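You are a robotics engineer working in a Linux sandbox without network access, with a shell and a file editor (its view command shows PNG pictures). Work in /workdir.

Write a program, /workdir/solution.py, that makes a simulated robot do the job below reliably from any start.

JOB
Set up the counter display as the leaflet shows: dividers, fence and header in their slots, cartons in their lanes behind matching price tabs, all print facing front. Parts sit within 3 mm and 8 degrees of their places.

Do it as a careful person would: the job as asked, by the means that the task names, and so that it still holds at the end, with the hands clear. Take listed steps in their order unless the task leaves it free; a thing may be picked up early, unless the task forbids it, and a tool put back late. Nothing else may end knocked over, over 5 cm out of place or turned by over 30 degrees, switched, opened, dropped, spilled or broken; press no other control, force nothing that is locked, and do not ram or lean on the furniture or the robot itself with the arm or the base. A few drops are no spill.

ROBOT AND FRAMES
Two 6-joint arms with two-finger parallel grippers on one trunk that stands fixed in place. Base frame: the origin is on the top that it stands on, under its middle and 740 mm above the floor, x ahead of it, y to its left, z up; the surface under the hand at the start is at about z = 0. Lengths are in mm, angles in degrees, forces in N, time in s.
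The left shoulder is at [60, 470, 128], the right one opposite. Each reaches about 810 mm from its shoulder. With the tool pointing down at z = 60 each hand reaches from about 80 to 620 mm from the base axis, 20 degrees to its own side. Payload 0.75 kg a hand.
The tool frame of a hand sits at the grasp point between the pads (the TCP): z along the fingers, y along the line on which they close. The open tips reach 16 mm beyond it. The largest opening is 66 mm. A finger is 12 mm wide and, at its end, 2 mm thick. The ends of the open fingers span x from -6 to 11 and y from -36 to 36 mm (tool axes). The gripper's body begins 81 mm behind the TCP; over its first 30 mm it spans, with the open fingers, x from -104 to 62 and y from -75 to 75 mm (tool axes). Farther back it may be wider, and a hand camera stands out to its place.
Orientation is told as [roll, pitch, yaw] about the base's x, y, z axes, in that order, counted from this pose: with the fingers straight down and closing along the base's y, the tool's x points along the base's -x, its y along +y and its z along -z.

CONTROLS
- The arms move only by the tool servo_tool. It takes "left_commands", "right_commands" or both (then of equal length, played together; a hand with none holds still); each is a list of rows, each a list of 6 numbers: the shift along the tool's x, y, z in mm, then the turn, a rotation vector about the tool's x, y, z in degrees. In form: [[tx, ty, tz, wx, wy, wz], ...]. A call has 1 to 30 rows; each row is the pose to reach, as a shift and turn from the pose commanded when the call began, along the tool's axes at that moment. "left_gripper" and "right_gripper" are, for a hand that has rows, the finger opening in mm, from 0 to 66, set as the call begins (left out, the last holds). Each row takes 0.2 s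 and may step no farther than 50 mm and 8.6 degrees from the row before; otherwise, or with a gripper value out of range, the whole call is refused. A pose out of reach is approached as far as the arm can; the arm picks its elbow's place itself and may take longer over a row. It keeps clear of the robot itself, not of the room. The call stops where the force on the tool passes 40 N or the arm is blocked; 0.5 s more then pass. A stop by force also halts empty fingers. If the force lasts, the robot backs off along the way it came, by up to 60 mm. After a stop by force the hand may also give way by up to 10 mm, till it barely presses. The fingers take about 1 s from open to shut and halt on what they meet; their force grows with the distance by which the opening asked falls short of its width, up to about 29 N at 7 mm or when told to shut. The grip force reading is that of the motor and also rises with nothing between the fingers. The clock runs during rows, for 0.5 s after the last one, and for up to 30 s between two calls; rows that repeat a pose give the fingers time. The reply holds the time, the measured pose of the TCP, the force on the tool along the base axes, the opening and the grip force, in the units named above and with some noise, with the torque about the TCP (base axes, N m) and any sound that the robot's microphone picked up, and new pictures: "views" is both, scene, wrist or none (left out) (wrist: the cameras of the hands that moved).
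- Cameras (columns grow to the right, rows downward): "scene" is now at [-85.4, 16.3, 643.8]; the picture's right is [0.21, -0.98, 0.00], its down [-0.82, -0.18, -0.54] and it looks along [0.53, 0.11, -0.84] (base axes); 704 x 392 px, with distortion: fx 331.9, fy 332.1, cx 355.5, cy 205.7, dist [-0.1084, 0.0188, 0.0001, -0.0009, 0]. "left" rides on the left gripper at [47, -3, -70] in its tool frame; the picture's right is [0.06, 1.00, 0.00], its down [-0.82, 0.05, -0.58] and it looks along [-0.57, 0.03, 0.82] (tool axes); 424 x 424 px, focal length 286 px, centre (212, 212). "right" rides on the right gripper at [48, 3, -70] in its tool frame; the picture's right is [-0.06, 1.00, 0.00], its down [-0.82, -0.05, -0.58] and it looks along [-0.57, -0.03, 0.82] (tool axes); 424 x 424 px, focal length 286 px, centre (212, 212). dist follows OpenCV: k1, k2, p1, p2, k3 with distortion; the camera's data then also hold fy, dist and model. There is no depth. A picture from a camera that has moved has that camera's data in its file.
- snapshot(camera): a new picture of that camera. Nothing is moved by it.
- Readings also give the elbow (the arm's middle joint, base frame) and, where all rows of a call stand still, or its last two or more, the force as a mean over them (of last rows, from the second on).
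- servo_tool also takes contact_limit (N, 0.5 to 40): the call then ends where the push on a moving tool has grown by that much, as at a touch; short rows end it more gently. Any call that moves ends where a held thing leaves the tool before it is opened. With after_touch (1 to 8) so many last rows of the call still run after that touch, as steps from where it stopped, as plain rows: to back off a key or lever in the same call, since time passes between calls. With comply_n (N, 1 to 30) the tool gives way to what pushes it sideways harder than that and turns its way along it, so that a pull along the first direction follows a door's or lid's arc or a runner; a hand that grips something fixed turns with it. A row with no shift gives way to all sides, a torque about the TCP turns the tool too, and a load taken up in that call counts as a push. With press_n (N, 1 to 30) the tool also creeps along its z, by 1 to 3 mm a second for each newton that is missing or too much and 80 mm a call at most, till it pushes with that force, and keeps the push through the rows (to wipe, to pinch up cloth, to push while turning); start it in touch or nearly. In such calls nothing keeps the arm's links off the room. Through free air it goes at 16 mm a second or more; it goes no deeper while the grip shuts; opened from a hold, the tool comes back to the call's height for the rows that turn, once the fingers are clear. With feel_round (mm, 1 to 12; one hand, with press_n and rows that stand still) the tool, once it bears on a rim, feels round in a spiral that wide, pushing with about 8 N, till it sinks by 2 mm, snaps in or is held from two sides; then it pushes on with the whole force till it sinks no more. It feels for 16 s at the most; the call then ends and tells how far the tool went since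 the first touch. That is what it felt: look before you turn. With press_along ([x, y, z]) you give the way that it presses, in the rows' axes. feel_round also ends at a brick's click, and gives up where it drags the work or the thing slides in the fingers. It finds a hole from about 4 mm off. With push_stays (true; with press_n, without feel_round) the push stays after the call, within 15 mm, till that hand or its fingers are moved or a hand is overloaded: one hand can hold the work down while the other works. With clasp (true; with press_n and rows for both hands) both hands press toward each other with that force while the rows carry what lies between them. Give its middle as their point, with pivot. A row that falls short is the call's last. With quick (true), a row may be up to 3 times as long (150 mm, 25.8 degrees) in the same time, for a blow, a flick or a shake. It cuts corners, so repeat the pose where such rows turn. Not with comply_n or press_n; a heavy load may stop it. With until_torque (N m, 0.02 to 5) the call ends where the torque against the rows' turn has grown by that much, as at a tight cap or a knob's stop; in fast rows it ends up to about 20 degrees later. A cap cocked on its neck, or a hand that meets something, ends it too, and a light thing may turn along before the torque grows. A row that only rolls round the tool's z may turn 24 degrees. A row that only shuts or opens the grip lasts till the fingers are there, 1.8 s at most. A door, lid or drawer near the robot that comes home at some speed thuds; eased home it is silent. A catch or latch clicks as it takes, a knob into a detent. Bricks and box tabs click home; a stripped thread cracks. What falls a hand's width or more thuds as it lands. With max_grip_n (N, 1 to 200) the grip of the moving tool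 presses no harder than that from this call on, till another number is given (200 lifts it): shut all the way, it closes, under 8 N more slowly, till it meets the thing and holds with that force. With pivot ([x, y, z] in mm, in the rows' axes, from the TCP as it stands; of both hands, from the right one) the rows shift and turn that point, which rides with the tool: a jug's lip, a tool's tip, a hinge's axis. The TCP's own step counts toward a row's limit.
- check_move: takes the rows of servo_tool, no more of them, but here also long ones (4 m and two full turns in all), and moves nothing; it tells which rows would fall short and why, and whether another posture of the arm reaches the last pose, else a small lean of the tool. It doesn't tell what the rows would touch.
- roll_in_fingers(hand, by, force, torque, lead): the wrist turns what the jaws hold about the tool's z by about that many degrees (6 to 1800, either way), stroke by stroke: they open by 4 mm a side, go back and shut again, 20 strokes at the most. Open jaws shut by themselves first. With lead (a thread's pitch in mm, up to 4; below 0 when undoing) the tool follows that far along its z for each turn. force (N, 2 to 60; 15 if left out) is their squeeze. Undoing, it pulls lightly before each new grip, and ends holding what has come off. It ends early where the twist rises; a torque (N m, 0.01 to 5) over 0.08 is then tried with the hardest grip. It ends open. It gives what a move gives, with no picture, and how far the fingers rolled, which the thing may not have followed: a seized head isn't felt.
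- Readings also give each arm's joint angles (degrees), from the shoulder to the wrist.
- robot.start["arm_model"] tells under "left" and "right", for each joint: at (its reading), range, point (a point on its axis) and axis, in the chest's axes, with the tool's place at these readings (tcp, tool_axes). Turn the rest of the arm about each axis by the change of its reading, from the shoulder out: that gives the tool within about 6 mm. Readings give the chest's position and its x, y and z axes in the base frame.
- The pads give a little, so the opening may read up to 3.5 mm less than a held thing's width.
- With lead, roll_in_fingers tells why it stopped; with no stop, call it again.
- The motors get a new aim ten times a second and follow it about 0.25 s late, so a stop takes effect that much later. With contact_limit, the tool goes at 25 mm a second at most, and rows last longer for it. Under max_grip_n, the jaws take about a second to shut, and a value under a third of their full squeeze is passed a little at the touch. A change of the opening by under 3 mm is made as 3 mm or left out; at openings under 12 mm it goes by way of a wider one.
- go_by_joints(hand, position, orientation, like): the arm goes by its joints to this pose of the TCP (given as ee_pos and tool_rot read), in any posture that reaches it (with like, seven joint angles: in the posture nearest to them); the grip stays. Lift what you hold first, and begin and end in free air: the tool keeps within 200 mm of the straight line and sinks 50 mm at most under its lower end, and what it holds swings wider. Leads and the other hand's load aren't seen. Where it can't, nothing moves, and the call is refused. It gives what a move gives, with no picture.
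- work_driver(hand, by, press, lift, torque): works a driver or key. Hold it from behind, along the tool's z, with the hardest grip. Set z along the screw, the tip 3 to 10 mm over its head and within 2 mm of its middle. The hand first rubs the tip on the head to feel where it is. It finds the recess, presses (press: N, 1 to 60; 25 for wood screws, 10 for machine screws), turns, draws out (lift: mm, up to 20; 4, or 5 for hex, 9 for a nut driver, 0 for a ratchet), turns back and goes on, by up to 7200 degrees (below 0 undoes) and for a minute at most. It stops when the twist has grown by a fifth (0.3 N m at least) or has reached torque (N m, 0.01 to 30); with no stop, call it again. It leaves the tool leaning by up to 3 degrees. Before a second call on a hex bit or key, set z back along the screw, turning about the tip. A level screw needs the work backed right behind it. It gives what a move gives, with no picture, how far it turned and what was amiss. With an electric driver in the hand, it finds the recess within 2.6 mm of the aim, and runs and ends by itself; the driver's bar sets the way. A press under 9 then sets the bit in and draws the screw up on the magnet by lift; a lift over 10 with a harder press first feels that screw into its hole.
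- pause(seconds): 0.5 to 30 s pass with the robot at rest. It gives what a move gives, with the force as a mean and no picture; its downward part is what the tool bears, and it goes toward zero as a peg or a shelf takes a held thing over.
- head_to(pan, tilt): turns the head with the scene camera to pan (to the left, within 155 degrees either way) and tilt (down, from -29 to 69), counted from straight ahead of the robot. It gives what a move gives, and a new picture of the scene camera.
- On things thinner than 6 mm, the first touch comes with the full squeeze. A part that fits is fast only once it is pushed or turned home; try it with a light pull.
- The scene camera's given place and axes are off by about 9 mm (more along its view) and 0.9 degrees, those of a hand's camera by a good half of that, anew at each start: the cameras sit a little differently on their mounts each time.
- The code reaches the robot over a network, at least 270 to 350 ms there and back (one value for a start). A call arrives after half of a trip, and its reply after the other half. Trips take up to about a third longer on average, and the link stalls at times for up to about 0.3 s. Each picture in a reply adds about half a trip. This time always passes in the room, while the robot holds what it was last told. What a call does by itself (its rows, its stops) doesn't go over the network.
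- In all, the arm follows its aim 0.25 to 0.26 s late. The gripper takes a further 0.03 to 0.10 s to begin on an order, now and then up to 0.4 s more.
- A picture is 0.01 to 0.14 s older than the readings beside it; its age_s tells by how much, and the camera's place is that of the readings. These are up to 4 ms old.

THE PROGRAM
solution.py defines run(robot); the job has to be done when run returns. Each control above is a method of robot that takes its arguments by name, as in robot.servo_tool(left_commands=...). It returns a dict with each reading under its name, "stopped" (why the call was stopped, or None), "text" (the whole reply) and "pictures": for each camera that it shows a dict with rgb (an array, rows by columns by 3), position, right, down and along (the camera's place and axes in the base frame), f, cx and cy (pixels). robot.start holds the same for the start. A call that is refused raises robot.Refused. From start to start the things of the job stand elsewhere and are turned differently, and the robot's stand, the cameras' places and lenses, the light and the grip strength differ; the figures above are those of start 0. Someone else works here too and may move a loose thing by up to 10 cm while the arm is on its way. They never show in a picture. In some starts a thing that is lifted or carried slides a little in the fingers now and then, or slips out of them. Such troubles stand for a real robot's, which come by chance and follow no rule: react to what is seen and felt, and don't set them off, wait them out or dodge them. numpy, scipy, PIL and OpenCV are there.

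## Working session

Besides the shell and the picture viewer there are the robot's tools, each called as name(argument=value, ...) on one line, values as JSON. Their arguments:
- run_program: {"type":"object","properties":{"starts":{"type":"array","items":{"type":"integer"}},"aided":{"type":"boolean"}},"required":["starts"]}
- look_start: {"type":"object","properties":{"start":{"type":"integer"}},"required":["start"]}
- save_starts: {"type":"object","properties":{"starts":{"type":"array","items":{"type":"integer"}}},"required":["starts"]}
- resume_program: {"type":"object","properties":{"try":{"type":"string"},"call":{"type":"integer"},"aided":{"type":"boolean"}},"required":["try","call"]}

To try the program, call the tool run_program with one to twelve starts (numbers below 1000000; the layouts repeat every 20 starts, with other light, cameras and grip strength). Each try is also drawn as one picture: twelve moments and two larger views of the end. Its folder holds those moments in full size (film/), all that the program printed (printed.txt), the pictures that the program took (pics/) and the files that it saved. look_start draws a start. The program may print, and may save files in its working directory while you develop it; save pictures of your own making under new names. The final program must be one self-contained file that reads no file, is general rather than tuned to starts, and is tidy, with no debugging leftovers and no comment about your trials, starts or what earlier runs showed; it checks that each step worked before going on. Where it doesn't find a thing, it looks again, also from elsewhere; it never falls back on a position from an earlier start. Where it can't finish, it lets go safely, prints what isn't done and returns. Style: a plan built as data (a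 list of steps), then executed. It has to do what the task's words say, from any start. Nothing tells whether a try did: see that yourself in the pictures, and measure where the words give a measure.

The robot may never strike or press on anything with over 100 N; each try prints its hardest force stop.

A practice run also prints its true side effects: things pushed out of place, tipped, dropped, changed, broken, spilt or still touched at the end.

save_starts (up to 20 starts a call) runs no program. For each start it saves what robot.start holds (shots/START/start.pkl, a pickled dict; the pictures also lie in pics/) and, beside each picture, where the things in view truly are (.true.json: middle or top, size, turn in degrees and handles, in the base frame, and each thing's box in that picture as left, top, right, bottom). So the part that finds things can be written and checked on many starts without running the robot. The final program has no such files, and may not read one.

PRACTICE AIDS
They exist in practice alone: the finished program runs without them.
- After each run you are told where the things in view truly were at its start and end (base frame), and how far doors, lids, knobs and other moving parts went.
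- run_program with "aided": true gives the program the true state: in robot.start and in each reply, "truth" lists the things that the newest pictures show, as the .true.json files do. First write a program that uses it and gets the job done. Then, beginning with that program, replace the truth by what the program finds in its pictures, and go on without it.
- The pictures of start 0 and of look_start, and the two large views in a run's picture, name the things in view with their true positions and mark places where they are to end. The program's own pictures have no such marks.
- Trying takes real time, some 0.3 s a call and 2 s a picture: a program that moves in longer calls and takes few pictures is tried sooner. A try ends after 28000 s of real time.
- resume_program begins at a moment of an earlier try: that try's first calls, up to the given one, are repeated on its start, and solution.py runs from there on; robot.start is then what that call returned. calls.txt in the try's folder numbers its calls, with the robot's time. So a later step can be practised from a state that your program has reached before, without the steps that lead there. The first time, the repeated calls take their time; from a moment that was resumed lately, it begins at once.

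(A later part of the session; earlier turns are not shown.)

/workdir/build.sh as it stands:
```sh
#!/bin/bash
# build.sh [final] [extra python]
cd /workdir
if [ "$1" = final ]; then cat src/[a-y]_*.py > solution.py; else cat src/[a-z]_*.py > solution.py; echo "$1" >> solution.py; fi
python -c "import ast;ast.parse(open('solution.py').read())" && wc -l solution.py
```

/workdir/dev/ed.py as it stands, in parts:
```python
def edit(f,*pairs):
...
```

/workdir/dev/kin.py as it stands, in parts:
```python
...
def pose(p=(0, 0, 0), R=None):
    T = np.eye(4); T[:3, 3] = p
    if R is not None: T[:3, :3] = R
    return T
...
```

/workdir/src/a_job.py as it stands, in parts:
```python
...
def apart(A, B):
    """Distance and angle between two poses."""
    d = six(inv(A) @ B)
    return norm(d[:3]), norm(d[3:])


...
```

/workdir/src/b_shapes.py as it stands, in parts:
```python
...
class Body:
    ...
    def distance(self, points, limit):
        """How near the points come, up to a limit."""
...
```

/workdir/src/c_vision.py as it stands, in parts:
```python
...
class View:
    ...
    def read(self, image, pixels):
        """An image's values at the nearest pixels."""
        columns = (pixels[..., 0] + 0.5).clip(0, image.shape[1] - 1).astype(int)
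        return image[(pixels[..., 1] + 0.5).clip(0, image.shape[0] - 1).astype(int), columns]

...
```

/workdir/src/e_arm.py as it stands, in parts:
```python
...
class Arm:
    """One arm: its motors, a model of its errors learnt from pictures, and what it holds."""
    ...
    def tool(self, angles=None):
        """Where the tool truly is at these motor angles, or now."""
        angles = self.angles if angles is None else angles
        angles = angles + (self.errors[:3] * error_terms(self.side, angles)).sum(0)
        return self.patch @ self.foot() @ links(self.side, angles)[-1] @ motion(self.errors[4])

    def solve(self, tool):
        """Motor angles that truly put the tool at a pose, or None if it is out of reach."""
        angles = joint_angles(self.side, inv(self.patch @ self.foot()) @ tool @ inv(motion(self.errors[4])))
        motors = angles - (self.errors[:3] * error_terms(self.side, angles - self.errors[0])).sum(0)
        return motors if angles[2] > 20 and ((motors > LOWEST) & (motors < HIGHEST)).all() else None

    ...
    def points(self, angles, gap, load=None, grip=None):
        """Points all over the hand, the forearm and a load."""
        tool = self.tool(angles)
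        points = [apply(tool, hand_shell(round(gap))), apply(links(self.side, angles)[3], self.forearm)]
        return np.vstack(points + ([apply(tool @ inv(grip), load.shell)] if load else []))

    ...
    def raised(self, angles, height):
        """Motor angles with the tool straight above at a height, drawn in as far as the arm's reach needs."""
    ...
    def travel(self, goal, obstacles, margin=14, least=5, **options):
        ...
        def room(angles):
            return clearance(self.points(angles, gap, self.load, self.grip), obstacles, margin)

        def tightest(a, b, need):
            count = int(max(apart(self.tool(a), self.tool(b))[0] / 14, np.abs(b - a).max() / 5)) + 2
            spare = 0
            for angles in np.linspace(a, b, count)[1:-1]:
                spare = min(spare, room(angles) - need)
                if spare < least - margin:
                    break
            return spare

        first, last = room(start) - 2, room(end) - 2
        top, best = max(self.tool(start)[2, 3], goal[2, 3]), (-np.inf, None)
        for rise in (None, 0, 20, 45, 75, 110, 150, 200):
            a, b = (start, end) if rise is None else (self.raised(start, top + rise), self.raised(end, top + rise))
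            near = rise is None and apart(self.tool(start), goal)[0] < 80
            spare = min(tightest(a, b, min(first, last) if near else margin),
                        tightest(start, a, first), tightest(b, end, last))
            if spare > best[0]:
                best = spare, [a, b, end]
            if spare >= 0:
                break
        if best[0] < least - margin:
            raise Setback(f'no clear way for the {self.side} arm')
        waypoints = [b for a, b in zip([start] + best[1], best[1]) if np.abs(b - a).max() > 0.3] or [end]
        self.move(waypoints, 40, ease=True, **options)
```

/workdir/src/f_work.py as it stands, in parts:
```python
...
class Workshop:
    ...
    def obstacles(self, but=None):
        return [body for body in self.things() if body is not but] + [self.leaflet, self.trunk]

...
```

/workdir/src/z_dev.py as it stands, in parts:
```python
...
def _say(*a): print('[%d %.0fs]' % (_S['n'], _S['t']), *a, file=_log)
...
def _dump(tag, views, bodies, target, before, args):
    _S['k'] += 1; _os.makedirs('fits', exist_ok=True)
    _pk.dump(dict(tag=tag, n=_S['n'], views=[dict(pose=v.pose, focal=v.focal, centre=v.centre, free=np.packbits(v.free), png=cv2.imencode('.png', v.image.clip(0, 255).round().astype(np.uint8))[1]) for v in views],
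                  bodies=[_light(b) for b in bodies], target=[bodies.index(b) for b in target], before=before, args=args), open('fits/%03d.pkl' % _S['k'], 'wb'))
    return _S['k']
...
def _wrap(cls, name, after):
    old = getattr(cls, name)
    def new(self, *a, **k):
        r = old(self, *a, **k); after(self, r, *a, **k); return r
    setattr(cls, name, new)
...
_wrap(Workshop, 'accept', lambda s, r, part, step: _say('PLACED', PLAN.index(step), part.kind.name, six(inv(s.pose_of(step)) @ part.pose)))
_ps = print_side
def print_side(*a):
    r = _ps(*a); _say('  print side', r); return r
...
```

```bash
cd /workdir; cat src/d_find.py; cat dev/dryfall.py; cat dev/dry.py
```

```text
# Hue, its tolerance, and the least saturation, in the plane of log(red / green) and log(blue / green).
HUES = {'red': (-5, 20, 0.4), 'orange': (-45, 20, 0.38), 'yellow': (-83, 14, 0.4), 'green': (-142, 22, 0.2),
        'teal': (181, 18, 0.14), 'purple': (58, 26, 0.17)}


def colour_masks(view, white):
    """For each colour the pixels that show it, given how white looks to this camera."""
    image = view.image * 212 / white + 8
    chroma = np.log(image[..., 0] / image[..., 1]) + 1j * np.log(image[..., 2] / image[..., 1])
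    masks = {name: (np.abs(np.angle(chroma * np.exp(-1j * np.radians(hue)), deg=True)) < spread)
             & (np.abs(chroma) > least) for name, (hue, spread, least) in HUES.items()}
    masks['white'] = (np.abs(chroma) < 0.17) & (image[..., 1] > 118)
    masks['black'] = (np.abs(chroma) < 0.17) & (image[..., 1] < 75)
    return {name: mask & (view.free > 0) for name, mask in masks.items()}


def filled(mask):
    return ndimage.binary_fill_holes(ndimage.binary_closing(mask, iterations=2))


def outline(view, points, grow=0):
    """The pixels within the hull of some points."""
    mask = np.zeros(view.free.shape, np.uint8)
    pixels, depth = view.project(points)
    if (depth > 5).any():
        hull = cv2.convexHull((pixels[depth > 5].clip(-3000, 3000) * 16).astype(np.int32))
        cv2.fillConvexPoly(mask, hull, 1, shift=4)
    return cv2.dilate(mask, np.ones((2 * grow + 1, 2 * grow + 1), np.uint8)) > 0


def hide(view, bodies, grow):
    """Takes what lies behind some bodies out of a view's free pixels."""
    for body in bodies:
        for low, high in zip(body.low, body.high):
            corners = low + np.indices((3, 3, 3)).reshape(3, -1).T / 2 * (high - low)
            view.free[outline(view, apply(body.pose, corners), grow)] = 0


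def absence(view, masks, bodies, part):
    """The share of a part's pixels that show the bare mat or table instead."""
    inside = cv2.erode(outline(view, apply(part.pose, part.corners)).astype(np.uint8), np.ones((5, 5), np.uint8))
    pixels = np.argwhere(inside)[:, ::-1].astype(float)
    pixels = pixels[::1 + len(pixels) // 400]
    pixels = pixels[view.read(view.free, pixels) > 0]
    if len(pixels) < 25:
        return 0
    pixels = pixels[view.cast(bodies, pixels)[1] == bodies.index(part)]
    bare = ~filled(masks[part.kind.colour]) & ~np.any([masks[name] for name in (*HUES, 'black')], 0)
    return view.read(bare, pixels).sum() / max(len(pixels), 25)


def silhouette_match(view, evidence, box, corners):
    """Slides the outline of the corners about a box of the evidence; gives the best score and the outline's shift."""
    pixels = view.project(corners)[0]
    margin = 2 + int(3 * view.focal[0] / view.project(corners.mean(0))[1])
    origin = np.floor(pixels.min(0)).astype(int) - margin
    size = np.ceil(pixels.max(0)).astype(int) + margin - origin + 1
    if size.max() > 900:
        return -1, (0, 0)
    inside = np.zeros(size[::-1], np.uint8)
    cv2.fillConvexPoly(inside, cv2.convexHull(((pixels - origin) * 16).astype(np.int32)), 255, cv2.LINE_AA, 4)
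    inside = inside.astype(np.float32) / 255
    ring = cv2.dilate(inside, np.ones((2 * margin + 1, 2 * margin + 1), np.uint8)) - inside
    slack = np.maximum(np.array(box[2:]) - size, 0) // 2 + size // 4 + 3
    corner = origin - slack
    patch = cv2.warpAffine(evidence, np.float32([[1, 0, -corner[0]], [0, 1, -corner[1]]]), tuple(size + 2 * slack))
    score = cv2.matchTemplate(patch, inside, cv2.TM_CCORR) - cv2.matchTemplate(patch.clip(0), ring, cv2.TM_CCORR)
    _, best, _, at = cv2.minMaxLoc(score)
    return best / inside.sum(), np.array(at) - slack


def find_parts(view, masks, kind, known, ground, most):
    """Parts of a kind that a view shows and the known parts don't explain, the surest first.

    They are taken to stand upright; ground(point) is the height under a point, or None outside the work area.
    """
    own = masks[kind.colour] | (masks['green'] & (kind is HEADER))
    if kind is not DIVIDER:
        own = filled(own)
    evidence = np.where(own, 1, -1).astype(np.float32)
    evidence[~own & (np.any([masks[name] for name in (*HUES, 'black')], 0) | (view.free == 0))] = 0
    for body in known:
        evidence[outline(view, apply(body.pose, body.shell), 2)] = 0
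    probe, found = Part(kind, np.eye(4)), []
    yaws = np.arange(-90, 90, 3 if max(kind.size) > 100 else 10)
    while len(found) < most:
        _, _, boxes, middles = cv2.connectedComponentsWithStats((evidence > 0).astype(np.uint8))
        best = (0.3 if max(kind.size) > 50 else 0.15, None)
        for box, middle in zip(boxes[1:], middles[1:]):
            scale = view.focal[0] / view.project(view.at_height(middle, MAT))[1]
            if not 0.02 < box[4] / scale ** 2 / np.prod(sorted(kind.size)[1:]) < 12:
                continue
            under = ground(view.at_height(middle, MAT + probe.half[2]))
            for yaw in yaws if under is not None else []:
                probe.pose, z = turn('z', yaw), under + probe.half[2]
                centre = view.at_height(box[:2] + box[2:4] / 2, z)
                corners = apply(probe.pose, probe.corners) + centre
                if probe.thin:  # its foot is hidden in a rack
                    corners[:, 2] = corners[:, 2].clip(under + 7)
                score, slid = silhouette_match(view, evidence, box[:4], corners)
                if score > best[0]:
                    best = score, shift(*view.at_height(box[:2] + box[2:4] / 2 + slid, z)) @ probe.pose
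        if best[1] is None:
            break
        found.append(Part(kind, best[1]))
        evidence[outline(view, apply(best[1], probe.corners), 3)] = 0
    return found


def print_side(view, masks, bodies, part):
    """1 if the view shows the part's print where its pose has it, -1 if the part is the other way round, else 0."""
    x, y, z = part.half
    side = np.sign(apply(inv(part.pose), view.pose[:3, 3])[0])
    mark, depths = ('green', (6, 30)) if part.kind is HEADER else ('white', (7, 17)) if part.thin else ('green', (3, 12))
    points = [(side * x, across, z - depth) for across in np.linspace(-0.8, 0.8, 25) * y
              for depth in np.linspace(*depths, 8)]
    pixels = view.project(apply(part.pose, np.array(points)))[0]
    pixels = pixels[(view.read(view.free, pixels) > 0) & (view.cast(bodies, pixels)[1] == bodies.index(part))]
    if len(pixels) < 50:
        return 0
    marked, plain = (view.read(masks[name], pixels).mean() for name in (mark, part.kind.colour))
    return -side if marked > 0.12 else side if marked < 0.03 and plain > 0.7 else 0


def fit_fallen(part, looks, others):
    """Finds how a carton lies, from its colour in several views with their masks; gives the share it explains."""
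    rows = []
    for view, masks in looks:
        middle, depth = view.project(part.pose[:3, 3])
        pixels = middle + grid((110, 4), (110, 4)) * view.focal / depth
        pixels = pixels[view.read(view.free, pixels) > 0]
        far, _, _, colour, _ = view.cast(others, pixels)
        coloured = view.read(filled(masks[part.kind.colour] | masks['green']), pixels)
        plain = view.read(filled(masks[part.kind.colour]), pixels)
        votes = np.where(coloured, np.where((colour == part.colours[0]).all(1), 0, plain), -1)
        rows.append(np.c_[np.tile(view.pose[:3, 3], (len(pixels), 1)), view.rays(pixels), far, votes][votes != 0])
    rows = np.vstack(rows).astype(np.float32)
    half, chance = part.half.astype(np.float32)[:, None], np.random.default_rng(0)

    def scores(poses, rows):
        back = inv(poses)[:, :3].astype(np.float32)
        origins, rays = back[:, :, :3] @ rows[:, :3].T + back[:, :, 3:], back[:, :, :3] @ rows[:, 3:6].T + 1e-9
        middle, spread = -origins / rays, half / np.abs(rays)
        return ((middle - spread).max(1) < np.minimum((middle + spread).min(1), rows[:, 6])) @ rows[:, 7]

    places = motion(np.c_[grid((90, 15), (90, 15), (60, 15)), np.zeros((13 * 13 * 9, 3))]) @ part.pose
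    pose = places[scores(places, rows[::7]).argmax()]
    sideways = np.cross(pose[:3, 3] - rows[:, :3], rows[:, 3:6])
    rows = rows[norm(sideways, axis=1) < (norm(part.half) + 20) * norm(rows[:, 3:6], axis=1)]
    poses = pose @ motion(np.c_[np.zeros((300, 3)), Rotation.random(300, random_state=0).as_rotvec(degrees=True)])
    for spread in np.geomspace(6, 0.5, 24):
        poses = poses[np.argsort(-scores(poses, rows))[:60]]
        poses = np.vstack([poses, poses[0] @ QUARTER_TURNS,
                           poses.repeat(4, 0) @ motion(chance.normal(0, spread, (240, 6)) * (1, 1, 1, 2, 2, 2))])
    part.pose = poses[0]
    return scores(poses[:1], rows)[0] / max((rows[:, 7] > 0).sum(), 100)


def name_faces(part, looks, bodies):
    """Turns a carton's own frame by quarter turns till its print lies where the views show it."""
    face = np.c_[np.ones(13 * 13), grid((0.85, 0.14), (0.85, 0.14))]
    points, inked = [], []
    for (view, masks), side, axis in itertools.product(looks, (-1, 1), range(3)):
        spots = side * np.roll(face, axis, 1)
        toward = apply(inv(part.pose), view.pose[:3, 3]) - spots.mean(0) * part.half
        if side * toward[axis] > 0.25 * norm(toward):
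            pixels = view.project(apply(part.pose, spots * part.half))[0]
            seen = (view.read(view.free, pixels) > 0) & (view.cast(bodies, pixels)[1] == bodies.index(part))
            points.append(spots[seen])
            inked.append(~view.read(masks[part.kind.colour], pixels[seen]))

    def misfit(turned):
        spots = np.vstack(points) @ turned[:3, :3]
        cover = sum(mark[6] * ((spots >= mark[0:6:2]) & (spots <= mark[1:6:2])).all(1) for mark in CARTON_MARKS)
        return norm(cover - np.concatenate(inked))

    alike = [turned for turned in QUARTER_TURNS if norm(part.half @ np.abs(turned[:3, :3]) - part.half) < 4]
    part.pose = part.pose @ min(alike, key=misfit)


def finger_corners(gap, side):
    """Four corners of a finger's outline as its own camera sees it, in the tool frame."""
    corners = np.array([(-16.4, 4.0, -25), (-1.56, -0.12, 15.6), (8.1, 0.1, 16), (11.5, 2.2, -2)])
    return (corners + (0, gap / 2, 0)) * (1, side, 1)


def hide_fingers(view, mount, gap):
    """Takes the hand's own fingers out of a view's free pixels."""
    hidden = np.zeros_like(view.free)
    for side in (-1, 1):
        a, b, c, d = view.project(apply(view.pose @ inv(mount), finger_corners(gap, side)))[0]
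        inner, outer = (p + 900 * (q - p) / norm(q - p) for p, q in ((b, a), (c, d)))
        outer[1] = min(outer[1], c[1] + 80)  # the finger's root stands out beyond that line
        cv2.fillPoly(hidden, [np.array([inner, b, c, outer, (outer[0], inner[1])]).astype(np.int32)], 1)
    view.free[cv2.dilate(hidden, np.ones((11, 11), np.uint8)) > 0] = 0


def fit_mount(pictures, gap, mount):
    """The true pose of a hand's camera in the tool frame, from the fingers' outlines in its pictures."""
    views = [View(picture, mount) for picture in pictures]
    brightest = np.max([picture['rgb'] for picture in pictures], 0)  # only the fingers are dark in all of them
    steady = View({**pictures[0], 'rgb': brightest.clip(0.4 * np.percentile(brightest, 90))}, mount)

    def edges_in(view):
        points, across = [], []
        for side in (-1, 1):
            corners = finger_corners(gap, side)
            for a, b, first, last, count in zip(corners, corners[1:], (0.35, 0.2, 0.1), (0.95, 0.8, 0.9), (30, 8, 20)):
                along = np.subtract(*view.project(np.array([b, a]))[0])
                points.append(np.linspace(a + first * (b - a), a + last * (b - a), count))
                across.append(np.tile(side * along[::-1] * [1, -1] / norm(along), (count, 1)))
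        points = np.vstack(points)
        return Edges(points, view.project(points)[0], np.vstack(across), np.full((len(points), 3), 3 ** -0.5),
                     np.full(len(points), 0.8))

    def move(change):
        for view in views:
            view.pose = inv(change) @ view.pose

    jump = search([steady], edges_in, np.eye(4), ((18, 1), (15, 1), (18, 1.5), 0, 0, 0), 1.5)
    move(jump)
    align(views, edges_in, move, shift(*mount[:3, 3]), (5, 5, 5, 0.3, 0.3, 0.3), (6, 4, 2, 2), jump)
    return views[0].pose


from dry import *
import dry
rng=np.random.default_rng(int(sys.argv[1]))
for trial in range(int(sys.argv[2])):
    s=int(rng.choice([0,13,3,12])); W=dry.W=make(s); W.rows=0; W.ready=True; t=time.time()
    for a in W.arms: a.send([shift(260, -420 * a.inward, 240) @ DOWN])
    teal=rng.random()<0.3; n=14 if teal else int(rng.choice([8,9,11]))
    for st in PLAN[:n]:
        p=W.lying_about(st.kind)[-1]; p.pose=W.pose_of(st); W.accept(p,st)
    st=PLAN[n]; p=W.lying_about(st.kind)[-1]
    while True:
        Q=QUARTER_TURNS[rng.integers(24)]
        if Q[2,2]>0.9: continue
        lane=rng.random()<0.3
        if lane: p.pose=W.tray.pose@shift(rng.uniform(-40,40),rng.choice([-52.5,0,52.5]),0)@Q
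        else: p.pose=shift(rng.uniform(150,470),rng.uniform(-120,330),0)@turn('z',rng.uniform(0,360))@Q
        p.pose=up(W.resting(p,p.pose[:3,3],p.pose),0.1)
        if clearance(apply(p.pose,p.shell),W.obstacles(p),5)>0 and (lane or not W.in_tray(p)): break
    print('\nL%d'%s,p.kind.name[:4],'lane' if lane else '',p.pose[:3,3].round(),'top',p.pose[:3,2].round(1),end='')
    for k in range(5):
        if not W.has_fallen(p): break
        try: W.advance(st)
        except Setback as e: print(' !',e,end=''); W.recover(e)
    print(' ->','FALLEN' if W.has_fallen(p) else 'ok','%.0fs'%(time.time()-t),end='')
from fits import *
G = globals(); import lib; L = lib.__dict__
OFF = lambda s: {0:(0,0),9:(0,0),12:(50,-100),13:(50,0),17:(50,0)}.get(s % 20,(50,-50))
class Fake:
    class Refused(Exception): pass
def make(s):
    d, parts = shot(s % 20); r = Fake(); r.start = d
    w = Workshop(r); off = OFF(s)
    for b in (w.tray,w.board,w.table,w.leaflet): b.pose = shift(295.3+off[0],5+off[1],FLOOR)
    parts.append(Part(LIGHTS, shift(340+off[0],174+off[1],41)))
    w.loose = parts
    if s > 100: parts[8].pose = shift(-38, 1, 0) @ parts[8].pose
    for p in parts:
        p.faced = True
        if p.thin: p.rack = Body(rack_boxes(p), p.pose); w.racks.append(p.rack)
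    return w
LOG = []
def send(self, poses, **o):
    if self.side + '_gripper' in o: self.gap = o[self.side + '_gripper']
    for p in poses[::2] + poses[-1:]:
        self.aim = self.reading = p; self.angles = joint_angles(self.side, p)
        if self.load: self.load.pose = self.tool() @ inv(self.grip)
        if W.other(self): LOG.append(clearance(self.points(self.angles, self.gap, self.load, self.grip), W.other(self).bodies(), 30))
    W.rows += len(poses) + 4
Arm.send = send
def set_gap(self, gap, force=200, rows=1): self.gap = gap or W.width
Arm.set_gap = set_gap
Arm.picture = lambda self: self.robot.start['pictures'][self.side]
L['PLAY'] = np.zeros(6)
L['fit_body'] = lambda *a, **k: Fit(1, 100, np.eye(6))
Workshop.look_around = lambda self: [self.park(a) for a in sorted(self.arms, key=lambda arm: arm.tool()[1, 3] * arm.inward)]
Workshop.sight = lambda self, arm: None
Workshop.survey = lambda self, *a: None
def wrap(cls, name, before=None, after=None):
    old = getattr(cls, name)
    def new(self, *a, **k):
        if before: before(self, *a, **k)
        r = old(self, *a, **k)
        if after: after(self, r, *a, **k)
        return r
    setattr(cls, name, new)
def gd(g): return 'y%.0f t%.0f' % (np.degrees(np.arctan2(-g[0, 1], g[1, 1])), np.degrees(np.arcsin(g[2, 0])))
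L['fit_print'] = lambda *a, **k: Fit(1, 100, np.eye(6))
L['learn_print'] = lambda part, v: setattr(part, 'prints', 1)
Workshop.inspect = lambda w, p: setattr(p, 'doubted', False)
def on_pick(w, leg):
    part = leg.part
    w.width = width_in(part, leg.grip)
    print(' | %s %s %s c%.0f %s' % (part.kind.name[:3], leg.arm.side[0], gd(leg.grip), leg.cost, '' if isinstance(leg.stop, Step) else leg.stop[:2, 3].round()), end='')
wrap(Workshop, 'pick', on_pick)
0 and wrap(Workshop, 'watch', after=lambda w, r, a, *k: print(' | watch', a.tool()[:3, 3].round(), gd(a.tool()), end=''))
if __name__ == '__main__':
  for s in map(int, sys.argv[1:]):
    W = make(s); W.rows = 0; LOG.clear(); t = time.time(); print('\nlayout', s, end='')
    for a in W.arms: a.send([shift(260, -420 * a.inward, 240) @ DOWN])
    W.ready = True; W.work(PLAN); W.finish(); print('\n  placed', len(W.placed), end='')
    print('\n  arm-arm %.0f rows %d cpu %.0f' % (min(LOG), W.rows, time.time() - t))
```

```bash
cd /workdir/dev; (timeout 500 python dry.py 0 > /tmp/d0.txt 2>&1 &) ; timeout 500 python dryfall.py 1 14; echo; cat /tmp/d0.txt
```

```text
L13 tea   [159. 219.  20.] top [-0.2  1.   0. ] | tea l y-0 t-0 c42 [160. 160.] ! no clear way for the left arm | tea l y-0 t-0 c43 [160. 160.] | tea l y-90 t-52 c21 [160. 160.] ! no clear way for the left armno clear way for the left arm
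 -> ok 19s
L13 tea  lane [355.   5.  45.] top [-1.  0.  0.] | tea l y90 t-52 c39 [160. 160.] ! no clear way for the left arm | tea l y90 t-52 c23 [160. 160.] -> ok 4s
L13 peg   [233. 258.  39.] top [ 0.1 -1.   0. ] | peg l y-90 t-52 c32 [160. 160.] -> ok 1s
L12 peg  lane [306. -42.  47.] top [ 0.  0. -1.] | peg r y90 t-38 c96 [ 160. -240.] | peg r y90 t-52 c21 [ 160. -180.] -> ok 7s
L3 tea  lane [323.   8.  37.] top [1. 0. 0.] | tea r y-0 t0 c60 [ 160. -180.] | tea r y-90 t-52 c21 [ 160. -180.] -> ok 9s
L3 peg  lane [344. -45.  47.] top [ 0.  0. -1.] | peg l y0 t-38 c126 [160. 160.] ! no clear way for the left arm | peg r y-90 t-38 c98 [ 160. -180.] ! no clear way for the right arm | peg r y-90 t-38 c98 [ 160. -180.] ! no clear way for the right arm | peg r y-90 t-38 c98 [ 160. -180.] ! no clear way for the right arm | peg r y-90 t-38 c98 [ 160. -180.] ! no clear way for the right arm -> FALLEN 28s
L12 tea  lane [371. -42.  37.] top [1. 0. 0.] | tea l y-180 t-0 c61 [160. 160.] ! no clear way for the left arm | tea l y-180 t-0 c60 [160. 160.] ! no clear way for the left arm | tea l y-180 t-0 c60 [160. 160.] ! no clear way for the left arm | tea l y-180 t-0 c60 [160. 160.] ! no clear way for the left arm | tea l y-180 t-0 c60 [160. 160.] ! no clear way for the left arm -> FALLEN 41s
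L13 tea   [207.  58.  39.] top [-0.  1.  0.] | tea l y-90 t-52 c34 [160. 160.] -> ok 1s
L13 stra lane [356.   5.  47.] top [1. 0. 0.] | str l y-0 t0 c61 [330. 240.] | str l y-180 t52 c57 [330. 240.] -> ok 7s
L12 tea   [213. 328.  20.] top [ 1. -0.  0.] | tea l y-0 t-52 c80 [160. 160.] -> ok 1s
L13 stra  [296. 144.  60.] top [ 0.  0. -1.] | str l y-90 t-38 c84 [330. 240.] | str l y-90 t-52 c12 [ 130. -240.] -> ok 7s
L13 tea   [250. 140.  39.] top [ 1.  -0.2  0. ] | tea l y-90 t45 c65 [160. 240.] -> ok 2s
L13 tea  lane [344.   5.  37.] top [0. 1. 0.] | tea l y-180 t45 c100 [160. 240.] -> ok 1s
L3 stra  [462. 161.  42.] top [-0.3 -0.9  0. ] | str l y-0 t52 c66 [330. 240.] -> ok 1s

layout 0 | div r y90 t38 c21  | div r y-90 t-20 c6  | div r y-90 t-20 c6  | div r y-90 t-20 c8  | fen r y90 t-0 c11  | pur l y-90 t-0 c22  | tea l y-90 t-0 c21  | ora l y-90 t10 c39  | tea l y-180 t38 c23  | tea l y-0 t-20 c19  | tea l y-0 t-20 c24  | peg l y-0 t-0 c10  | peg l y-0 t-0 c10  | peg l y-0 t-0 c11  | str l y-0 t-20 c6  | str l y-0 t-0 c0  | hea r y90 t-30 c9 
  placed 17
  arm-arm 19 rows 3817 cpu 15
```

```bash
cd /workdir/dev; cat > dbg_travel.py <<'EOF'
import dry
from dry import *
old = Arm.travel
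def travel(self, goal, obstacles, margin=14, least=5, **o):
    try: return old(self, goal, obstacles, margin, least, **o)
    except Setback as e:
        start, end = self.angles, self.solve(goal)
        print('\n   FAIL', sys._getframe(2).f_code.co_name, 'start', self.tool()[:3,3].round(), start.round(), 'end', goal[:3,3].round(), None if end is None else end.round())
        if end is not None:
          for rise in (45, 150):
            top = max(self.tool(start)[2, 3], goal[2, 3])
            a, b = self.raised(start, top+rise), self.raised(end, top+rise)
            for nm,(p,q) in (('up',(start,a)),('mid',(a,b)),('down',(b,end))):
                worst = min(((body.distance(self.points(x, self.gap, self.load, self.grip), 20), i, k) for k, x in enumerate(np.linspace(p,q,20)) for i, body in enumerate(obstacles)))
                body = obstacles[worst[1]]
                print('     ', rise, nm, 'z', self.tool(p)[2,3].round(), self.tool(q)[2,3].round(), 'worst %.1f' % worst[0], worst[2], getattr(getattr(body,'kind',None),'name',None) or ('trunk' if body is dry.W.trunk else 'table' if body is dry.W.table else 'board' if body is dry.W.board else worst[1]))
        raise
Arm.travel = travel
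exec(open('dryfall.py').read())
EOF
timeout 500 python dbg_travel.py 1 7 2>&1 | cut -c1-220 | head -70
```

```text
L13 tea   [159. 219.  20.] top [-0.2  1.   0. ] | tea l y-0 t-0 c42 [160. 160.]
   FAIL set_down start [152. 217.  67.] [-96.   1. 132.  39.  67.  49.] end [143. 160.  59.] [-104.   12.  127.   55.   70. -137.]
      45 up z 67.0 112.0 worst 20.0 0 table
      45 mid z 112.0 112.0 worst 1.1 10 trunk
      45 down z 112.0 59.0 worst 20.0 0 table
      150 up z 67.0 217.0 worst 20.0 0 table
      150 mid z 217.0 217.0 worst 1.2 10 trunk
      150 down z 217.0 59.0 worst 20.0 0 table
 ! no clear way for the left arm | tea l y-0 t-0 c43 [160. 160.] | tea l y-90 t-52 c21 [160. 160.]
   FAIL set_down start [160. 153.  80.] [-77.  26.  91.   8. 100.  12.] end [136. 160.  61.] [-105.   12.  126.   54.   71. -137.]
      45 up z 80.0 125.0 worst 20.0 0 table
      45 mid z 125.0 125.0 worst -17.4 11 trunk
      45 down z 125.0 61.0 worst 19.0 19 board
      150 up z 80.0 230.0 worst 20.0 0 table
      150 mid z 230.0 230.0 worst 0.4 10 trunk
      150 down z 230.0 61.0 worst 19.0 19 board
 ! no clear way for the left arm
   FAIL set_down start [160. 153. 140.] [-77.  21.  86.   8. 110.  13.] end [153. 160.  76.] [-96.   4. 126.  43.  63.  60.]
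      45 up z 140.0 185.0 worst 20.0 0 table
      45 mid z 185.0 185.0 worst -20.9 8 trunk
      45 down z 185.0 76.0 worst 17.6 19 board
      150 up z 140.0 140.0 worst 20.0 0 table
      150 mid z 140.0 290.0 worst -22.5 8 trunk
      150 down z 290.0 76.0 worst 17.6 19 board
no clear way for the left arm
 -> ok 20s
L13 tea  lane [355.   5.  45.] top [-1.  0.  0.] | tea l y90 t-52 c39 [160. 160.]
   FAIL set_down start [348.   5.  99.] [-70.  32.  77.  40.  64.  94.] end [136. 160.  61.] [-105.   12.  126.   54.   71. -137.]
      45 up z 99.0 144.0 worst 1.3 2 divider
      45 mid z 144.0 144.0 worst -32.5 11 trunk
      45 down z 144.0 61.0 worst 19.0 19 board
      150 up z 99.0 249.0 worst 1.5 0 divider
      150 mid z 249.0 249.0 worst -33.7 11 trunk
      150 down z 249.0 61.0 worst 19.0 19 board
 ! no clear way for the left arm | tea l y90 t-52 c23 [160. 160.] -> ok 5s
L13 peg   [233. 258.  39.] top [ 0.1 -1.   0. ] | peg l y-90 t-52 c32 [160. 160.] -> ok 1s
L12 peg  lane [306. -42.  47.] top [ 0.  0. -1.] | peg r y90 t-38 c96 [ 160. -240.] | peg r y90 t-52 c21 [ 160. -180.] -> ok 5s
L3 tea  lane [323.   8.  37.] top [1. 0. 0.] | tea r y-0 t0 c60 [ 160. -180.] | tea r y-90 t-52 c21 [ 160. -180.] -> ok 7s
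L3 peg  lane [344. -45.  47.] top [ 0.  0. -1.] | peg l y0 t-38 c126 [160. 160.]
   FAIL set_down start [344. -38. 103.] [ -54.   29.   81.  -33.   43. -125.] end [134. 160.  52.] [-105.   14.  127.   54.   70. -139.]
      45 up z 103.0 148.0 worst 1.2 2 divider
      45 mid z 148.0 148.0 worst -8.5 13 trunk
      45 down z 148.0 52.0 worst 17.6 19 board
      150 up z 103.0 253.0 worst 1.0 3 tea light carton
      150 mid z 253.0 253.0 worst -10.6 13 trunk
      150 down z 253.0 52.0 worst 17.6 19 board
 ! no clear way for the left arm | peg r y-90 t-38 c98 [ 160. -180.]
   FAIL set_down start [340. 113.  96.] [ 59.  42.  60.  26.  48. 137.] end [ 134. -180.   59.] [106.  10. 130. -53.  71. 139.]
      45 up z 96.0 141.0 worst 20.0 0 table
      45 mid z 141.0 141.0 worst -22.4 13 trunk
      45 down z 141.0 59.0 worst 17.6 19 board
      150 up z 96.0 246.0 worst 20.0 0 table
      150 mid z 246.0 246.0 worst -23.8 13 trunk
      150 down z 246.0 59.0 worst 17.6 19 board
 ! no clear way for the right arm | peg r y-90 t-38 c98 [ 160. -180.]
   FAIL set_down start [340. 113.  96.] [ 59.  42.  60.  26.  48. 137.] end [ 134. -180.   59.] [106.  10. 130. -53.  71. 139.]
      45 up z 96.0 141.0 worst 20.0 0 table
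      45 mid z 141.0 141.0 worst -22.4 13 trunk
      45 down z 141.0 59.0 worst 17.6 19 board
      150 up z 96.0 246.0 worst 20.0 0 table
      150 mid z 246.0 246.0 worst -23.8 13 trunk
      150 down z 246.0 59.0 worst 17.6 19 board
 ! no clear way for the right arm | peg r y-90 t-38 c98 [ 160. -180.]
   FAIL set_down start [340. 113.  96.] [ 59.  42.  60.  26.  48. 137.] end [ 134. -180.   59.] [106.  10. 130. -53.  71. 139.]
      45 up z 96.0 141.0 worst 20.0 0 table
      45 mid z 141.0 141.0 worst -22.4 13 trunk
      45 down z 141.0 59.0 worst 17.6 19 board
      150 up z 96.0 246.0 worst 20.0 0 table
      150 mid z 246.0 246.0 worst -23.8 13 trunk
```

```bash
cd /workdir/dev; python - <<'EOF'
from ed import edit
edit('e_arm.py', (("        first, last = room(start) - 2, room(end) - 2\n", "        if best[0] < least - margin:\n"), '''        def ways():
            yield [start, end]
            top = max(self.tool(start)[2, 3], goal[2, 3])
            for rise in (0, 20, 45, 75, 110, 150, 200):
                yield [self.raised(start, top + rise), self.raised(end, top + rise)]
            a, b = (self.raised(angles, max(top, 220)) for angles in (start, end))
            for share in (0.7, 0.4):  # the wrist turns while the arm is swung outward
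                yield [a, a * (share, 1, 1, 1, 1, 1), b * (share, 1, 1, 1, 1, 1), b]

        first, last, best = room(start) - 2, room(end) - 2, (-np.inf, None)
        for way in ways():
            near = way[0] is start and apart(self.tool(start), goal)[0] < 80
            spare = min(*(tightest(a, b, min(first, last) if near else margin) for a, b in zip(way, way[1:])),
                        tightest(start, way[0], first), tightest(way[-1], end, last))
            if spare > best[0]:
                best = spare, way + [end]
            if spare >= 0:
                break
'''))
EOF
sed -n '/def travel/,$p' ../src/e_arm.py; cat ed.py
```

```text
    def travel(self, goal, obstacles, margin=14, least=5, **options):
        """Goes to a pose by the lowest way that keeps the hand and its load clear, by the margin if it can."""
        start, end = self.angles, self.solve(goal)
        if end is None:
            raise Setback(f"a place is out of the {self.side} arm's reach")
        gap = max(self.gap, options.get(self.side + '_gripper', 0))

        def room(angles):
            return clearance(self.points(angles, gap, self.load, self.grip), obstacles, margin)

        def tightest(a, b, need):
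            count = int(max(apart(self.tool(a), self.tool(b))[0] / 14, np.abs(b - a).max() / 5)) + 2
            spare = 0
            for angles in np.linspace(a, b, count)[1:-1]:
                spare = min(spare, room(angles) - need)
                if spare < least - margin:
                    break
            return spare

        def ways():
            yield [start, end]
            top = max(self.tool(start)[2, 3], goal[2, 3])
            for rise in (0, 20, 45, 75, 110, 150, 200):
                yield [self.raised(start, top + rise), self.raised(end, top + rise)]
            a, b = (self.raised(angles, max(top, 220)) for angles in (start, end))
            for share in (0.7, 0.4):  # the wrist turns while the arm is swung outward
                yield [a, a * (share, 1, 1, 1, 1, 1), b * (share, 1, 1, 1, 1, 1), b]

        first, last, best = room(start) - 2, room(end) - 2, (-np.inf, None)
        for way in ways():
            near = way[0] is start and apart(self.tool(start), goal)[0] < 80
            spare = min(*(tightest(a, b, min(first, last) if near else margin) for a, b in zip(way, way[1:])),
                        tightest(start, way[0], first), tightest(way[-1], end, last))
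            if spare > best[0]:
                best = spare, way + [end]
            if spare >= 0:
                break
        if best[0] < least - margin:
            raise Setback(f'no clear way for the {self.side} arm')
        waypoints = [b for a, b in zip([start] + best[1], best[1]) if np.abs(b - a).max() > 0.3] or [end]
        self.move(waypoints, 40, ease=True, **options)


def edit(f,*pairs):
    f='/workdir/src/'+f if '/' not in f else f
    s=open(f).read()
    for a,b in pairs:
        if isinstance(a,tuple):
            assert s.count(a[0])==1,(s.count(a[0]),a[0])
            i=s.index(a[0]); j=s.index(a[1],i) if a[1] else len(s); s=s[:i]+b+s[j:]
        else:
            assert s.count(a)==1,(s.count(a),a)
            s=s.replace(a,b)
    open(f,'w').write(s)
```

```bash
cd /workdir/dev; python - <<'EOF'
from ed import edit
edit('e_arm.py', ('''        for way in ways():
            near = way[0] is start and apart(self.tool(start), goal)[0] < 80
''','''        for index, way in enumerate(ways()):
            near = index == 0 and apart(self.tool(start), goal)[0] < 80
'''))
EOF
cd ..; ./build.sh ""; cd dev; (timeout 550 python dry.py 0 3 12 > /tmp/d0.txt 2>&1 &) ; timeout 550 python dryfall.py 1 24 | cut -c1-250; echo; cat /tmp/d0.txt
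```

```text
1778 solution.py

L13 tea   [159. 219.  20.] top [-0.2  1.   0. ] | tea l y-0 t-0 c42 [160. 160.] | tea l y-90 t-52 c21 [160. 160.] -> ok 8s
L13 tea  lane [355.   5.  45.] top [-1.  0.  0.] | tea l y90 t-52 c39 [160. 160.] -> ok 2s
L13 peg   [233. 258.  39.] top [ 0.1 -1.   0. ] | peg l y-90 t-52 c32 [160. 160.] -> ok 1s
L12 peg  lane [306. -42.  47.] top [ 0.  0. -1.] | peg r y90 t-38 c96 [ 160. -240.] | peg r y90 t-52 c21 [ 160. -180.] -> ok 5s
L3 tea  lane [323.   8.  37.] top [1. 0. 0.] | tea r y-0 t0 c60 [ 160. -180.] | tea r y-90 t-52 c21 [ 160. -180.] -> ok 7s
L3 peg  lane [344. -45.  47.] top [ 0.  0. -1.] | peg l y0 t-38 c126 [160. 160.] | peg l y-180 t45 c101 [160. 240.] -> ok 5s
L12 tea  lane [371. -42.  37.] top [1. 0. 0.] | tea l y-180 t-0 c61 [160. 160.] | tea l y90 t-52 c21 [160. 160.] -> ok 8s
L13 tea   [207.  58.  39.] top [-0.  1.  0.] | tea l y-90 t-52 c34 [160. 160.] -> ok 1s
L13 stra lane [356.   5.  47.] top [1. 0. 0.] | str l y-0 t0 c61 [330. 240.] | str l y-180 t52 c57 [330. 240.] -> ok 6s
L12 tea   [213. 328.  20.] top [ 1. -0.  0.] | tea l y-0 t-52 c80 [160. 160.] -> ok 1s
L13 stra  [296. 144.  60.] top [ 0.  0. -1.] | str l y-90 t-38 c84 [330. 240.] | str l y-90 t-52 c12 [ 130. -240.] -> ok 6s
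L13 tea   [250. 140.  39.] top [ 1.  -0.2  0. ] | tea l y-90 t45 c65 [160. 240.] -> ok 1s
L13 tea  lane [344.   5.  37.] top [0. 1. 0.] | tea l y-180 t45 c100 [160. 240.] -> ok 1s
L3 stra  [462. 161.  42.] top [-0.3 -0.9  0. ] | str l y-0 t52 c66 [330. 240.] -> ok 1s
L3 tea  lane [365.   8.  47.] top [ 0.  0. -1.] | tea r y-90 t-38 c99 [ 160. -180.] | tea r y-90 t-52 c21 [ 160. -180.] -> ok 6s
L13 stra  [344. 268.  32.] top [-0.1 -1.   0. ] | str l y-90 t52 c22 [330. 240.] -> ok 1s
L0 stra  [ 251. -110.   60.] top [ 0.  0. -1.] | str l y0 t45 c91 [280. 200.] | str l y-180 t-52 c62 [330. 200.] -> ok 6s
L13 stra  [402. 292.  60.] top [ 0.  0. -1.] | str l y-180 t-38 c82 [330. 240.] | str l y-0 t52 c57 [330. 240.] -> ok 5s
L3 stra  [453.  37.  60.] top [ 0.  0. -1.] | str l y-180 t-38 c80 [330. 240.] | str l y-0 t52 c57 [330. 240.] -> ok 5s
L13 stra lane [349.   5.  65.] top [ 0.  0. -1.] | str l y-180 t-38 c82 [330. 240.] | str l y-0 t52 c57 [330. 240.] -> ok 6s
L3 tea   [459.  86.  39.] top [-0.5  0.9  0. ] | tea l y-90 t80 c28 [160. 160.] | tea l y90 t-52 c21 [160. 160.] -> ok 8s
L3 tea   [230.  60.  41.] top [ 0.  0. -1.] | tea l y90 t45 c113 [160. 160.] | tea l y-90 t-52 c25 [160. 160.] -> ok 6s
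L3 tea  lane [322.   8.  47.] top [ 0.  0. -1.] | tea r y90 t-38 c89 [ 160. -180.] | tea r y90 t-52 c21 [ 160. -180.] -> ok 6s
L0 tea  lane [277. -48.  45.] top [1. 0. 0.] ! no way to grip the fallen tea light carton ! no way to grip the fallen tea light carton ! no way to grip the fallen tea light carton ! no way to grip the fallen tea light carton ! no way to grip the fall


layout 0 | div r y90 t38 c21  | div r y-90 t-20 c6  | div r y-90 t-20 c6  | div r y-90 t-20 c8  | fen r y90 t-0 c11  | pur l y-90 t-0 c22  | tea l y-90 t-0 c21  | ora l y-90 t10 c39  | tea l y-180 t38 c23  | tea l y-0 t-20 c19  | tea l y-0 t-20 c24  | peg l y-0 t-0 c10  | peg l y-0 t-0 c10  | peg l y-0 t-0 c11  | str l y-0 t-20 c6  | str l y-0 t-0 c0  | hea r y90 t-30 c9 
  placed 17
  arm-arm 19 rows 3817 cpu 11

layout 3 | div r y-90 t-30 c9  | div r y-90 t-20 c6  | div r y-90 t-20 c6  | div r y-90 t-20 c7  | fen r y90 t-0 c12  | pur l y-90 t-20 c43  | tea l y-90 t-10 c26  | ora l y-90 t-0 c20  | tea l y-0 t-0 c40 [170.   0.] | tea r y-0 t-0 c10  | tea l y-0 t-0 c40 [170.   0.] | tea r y-0 t-0 c10  | tea l y-0 t-0 c40 [170.   0.] | tea r y-0 t-0 c10  | peg l y-0 t-20 c18  | peg l y-0 t-0 c10  | peg l y-0 t-10 c14  | str l y-180 t38 c20  | str l y-180 t38 c15  | hea r y90 t-30 c9 
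  placed 17
  arm-arm 20 rows 4248 cpu 15

layout 12 | div r y-90 t-10 c5  | div r y-90 t-10 c5  | div r y-90 t-10 c5  | div r y-90 t-10 c5  | fen r y90 t-0 c14  | pur r y90 t-10 c28  | tea l y-90 t-20 c39  | ora l y-90 t-10 c26  | tea l y-0 t-0 c40 [170.   0.] | tea r y-0 t-0 c10  | tea l y-0 t-0 c40 [170.   0.] | tea r y-0 t-0 c10  | tea l y-0 t-0 c40 [170.   0.] | tea r y-0 t-0 c10  | peg l y-180 t38 c27  | peg l y-180 t30 c20  | peg l y-0 t-20 c42  | str l y-0 t-0 c30 [160.   0.] | str r y-0 t-0 c0  | str l y-0 t-0 c30 [160.   0.] | str r y-0 t-0 c0  | hea r y90 t-20 c6 
  placed 17
  arm-arm 23 rows 4481 cpu 17
```

```bash
cd /workdir/dev; python - <<'EOF'
from ed import edit
edit('z_dev.py', ("_ps = print_side\n", '''_ff, _nf = fit_fallen, name_faces
def fit_fallen(part, looks, others):
    looks = list(looks); T = part.pose; r = _ff(part, looks, others)
    k = _dump('fallen', [v for v, _ in looks], others + [part], [part], T, None)
    _say('  #%d fallen' % k, part.kind.name, '%.2f' % r, len(looks), part.pose[:3, 3], part.pose[:3, :3].T.round(2).tolist()); return r
def name_faces(part, looks, bodies):
    _nf(part, looks, bodies); _say('  faces', part.pose[:3, :3].T.round(2).tolist())
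_wrap(Workshop, 'righting_leg', lambda s, r, part: _say('RIGHT', part.kind.name, r.arm.side, round(r.cost), r.stop[:3, 3], r.stop[:3, 2], 'tool z', (part.pose @ r.grip)[:3, 2]))
_ps = print_side
'''))
EOF
cd ..; ./build.sh ""; cat dev/tr
```

```text
1786 solution.py
#!/bin/bash
# tr RUN.START  -> compact trace
r=${1%.*}; s=${1#*.}
grep -v 'calibrat\|  gap ' /workdir/runs/$(printf %03d $r)_start$s/trace.txt | sed 's/  */ /g; s/\[ /[/g; s/ \]/]/g; s/\(\.[0-9]\)[0-9]\([] ]\)/\1\2/g' | cut -c1-${2:-150}
```

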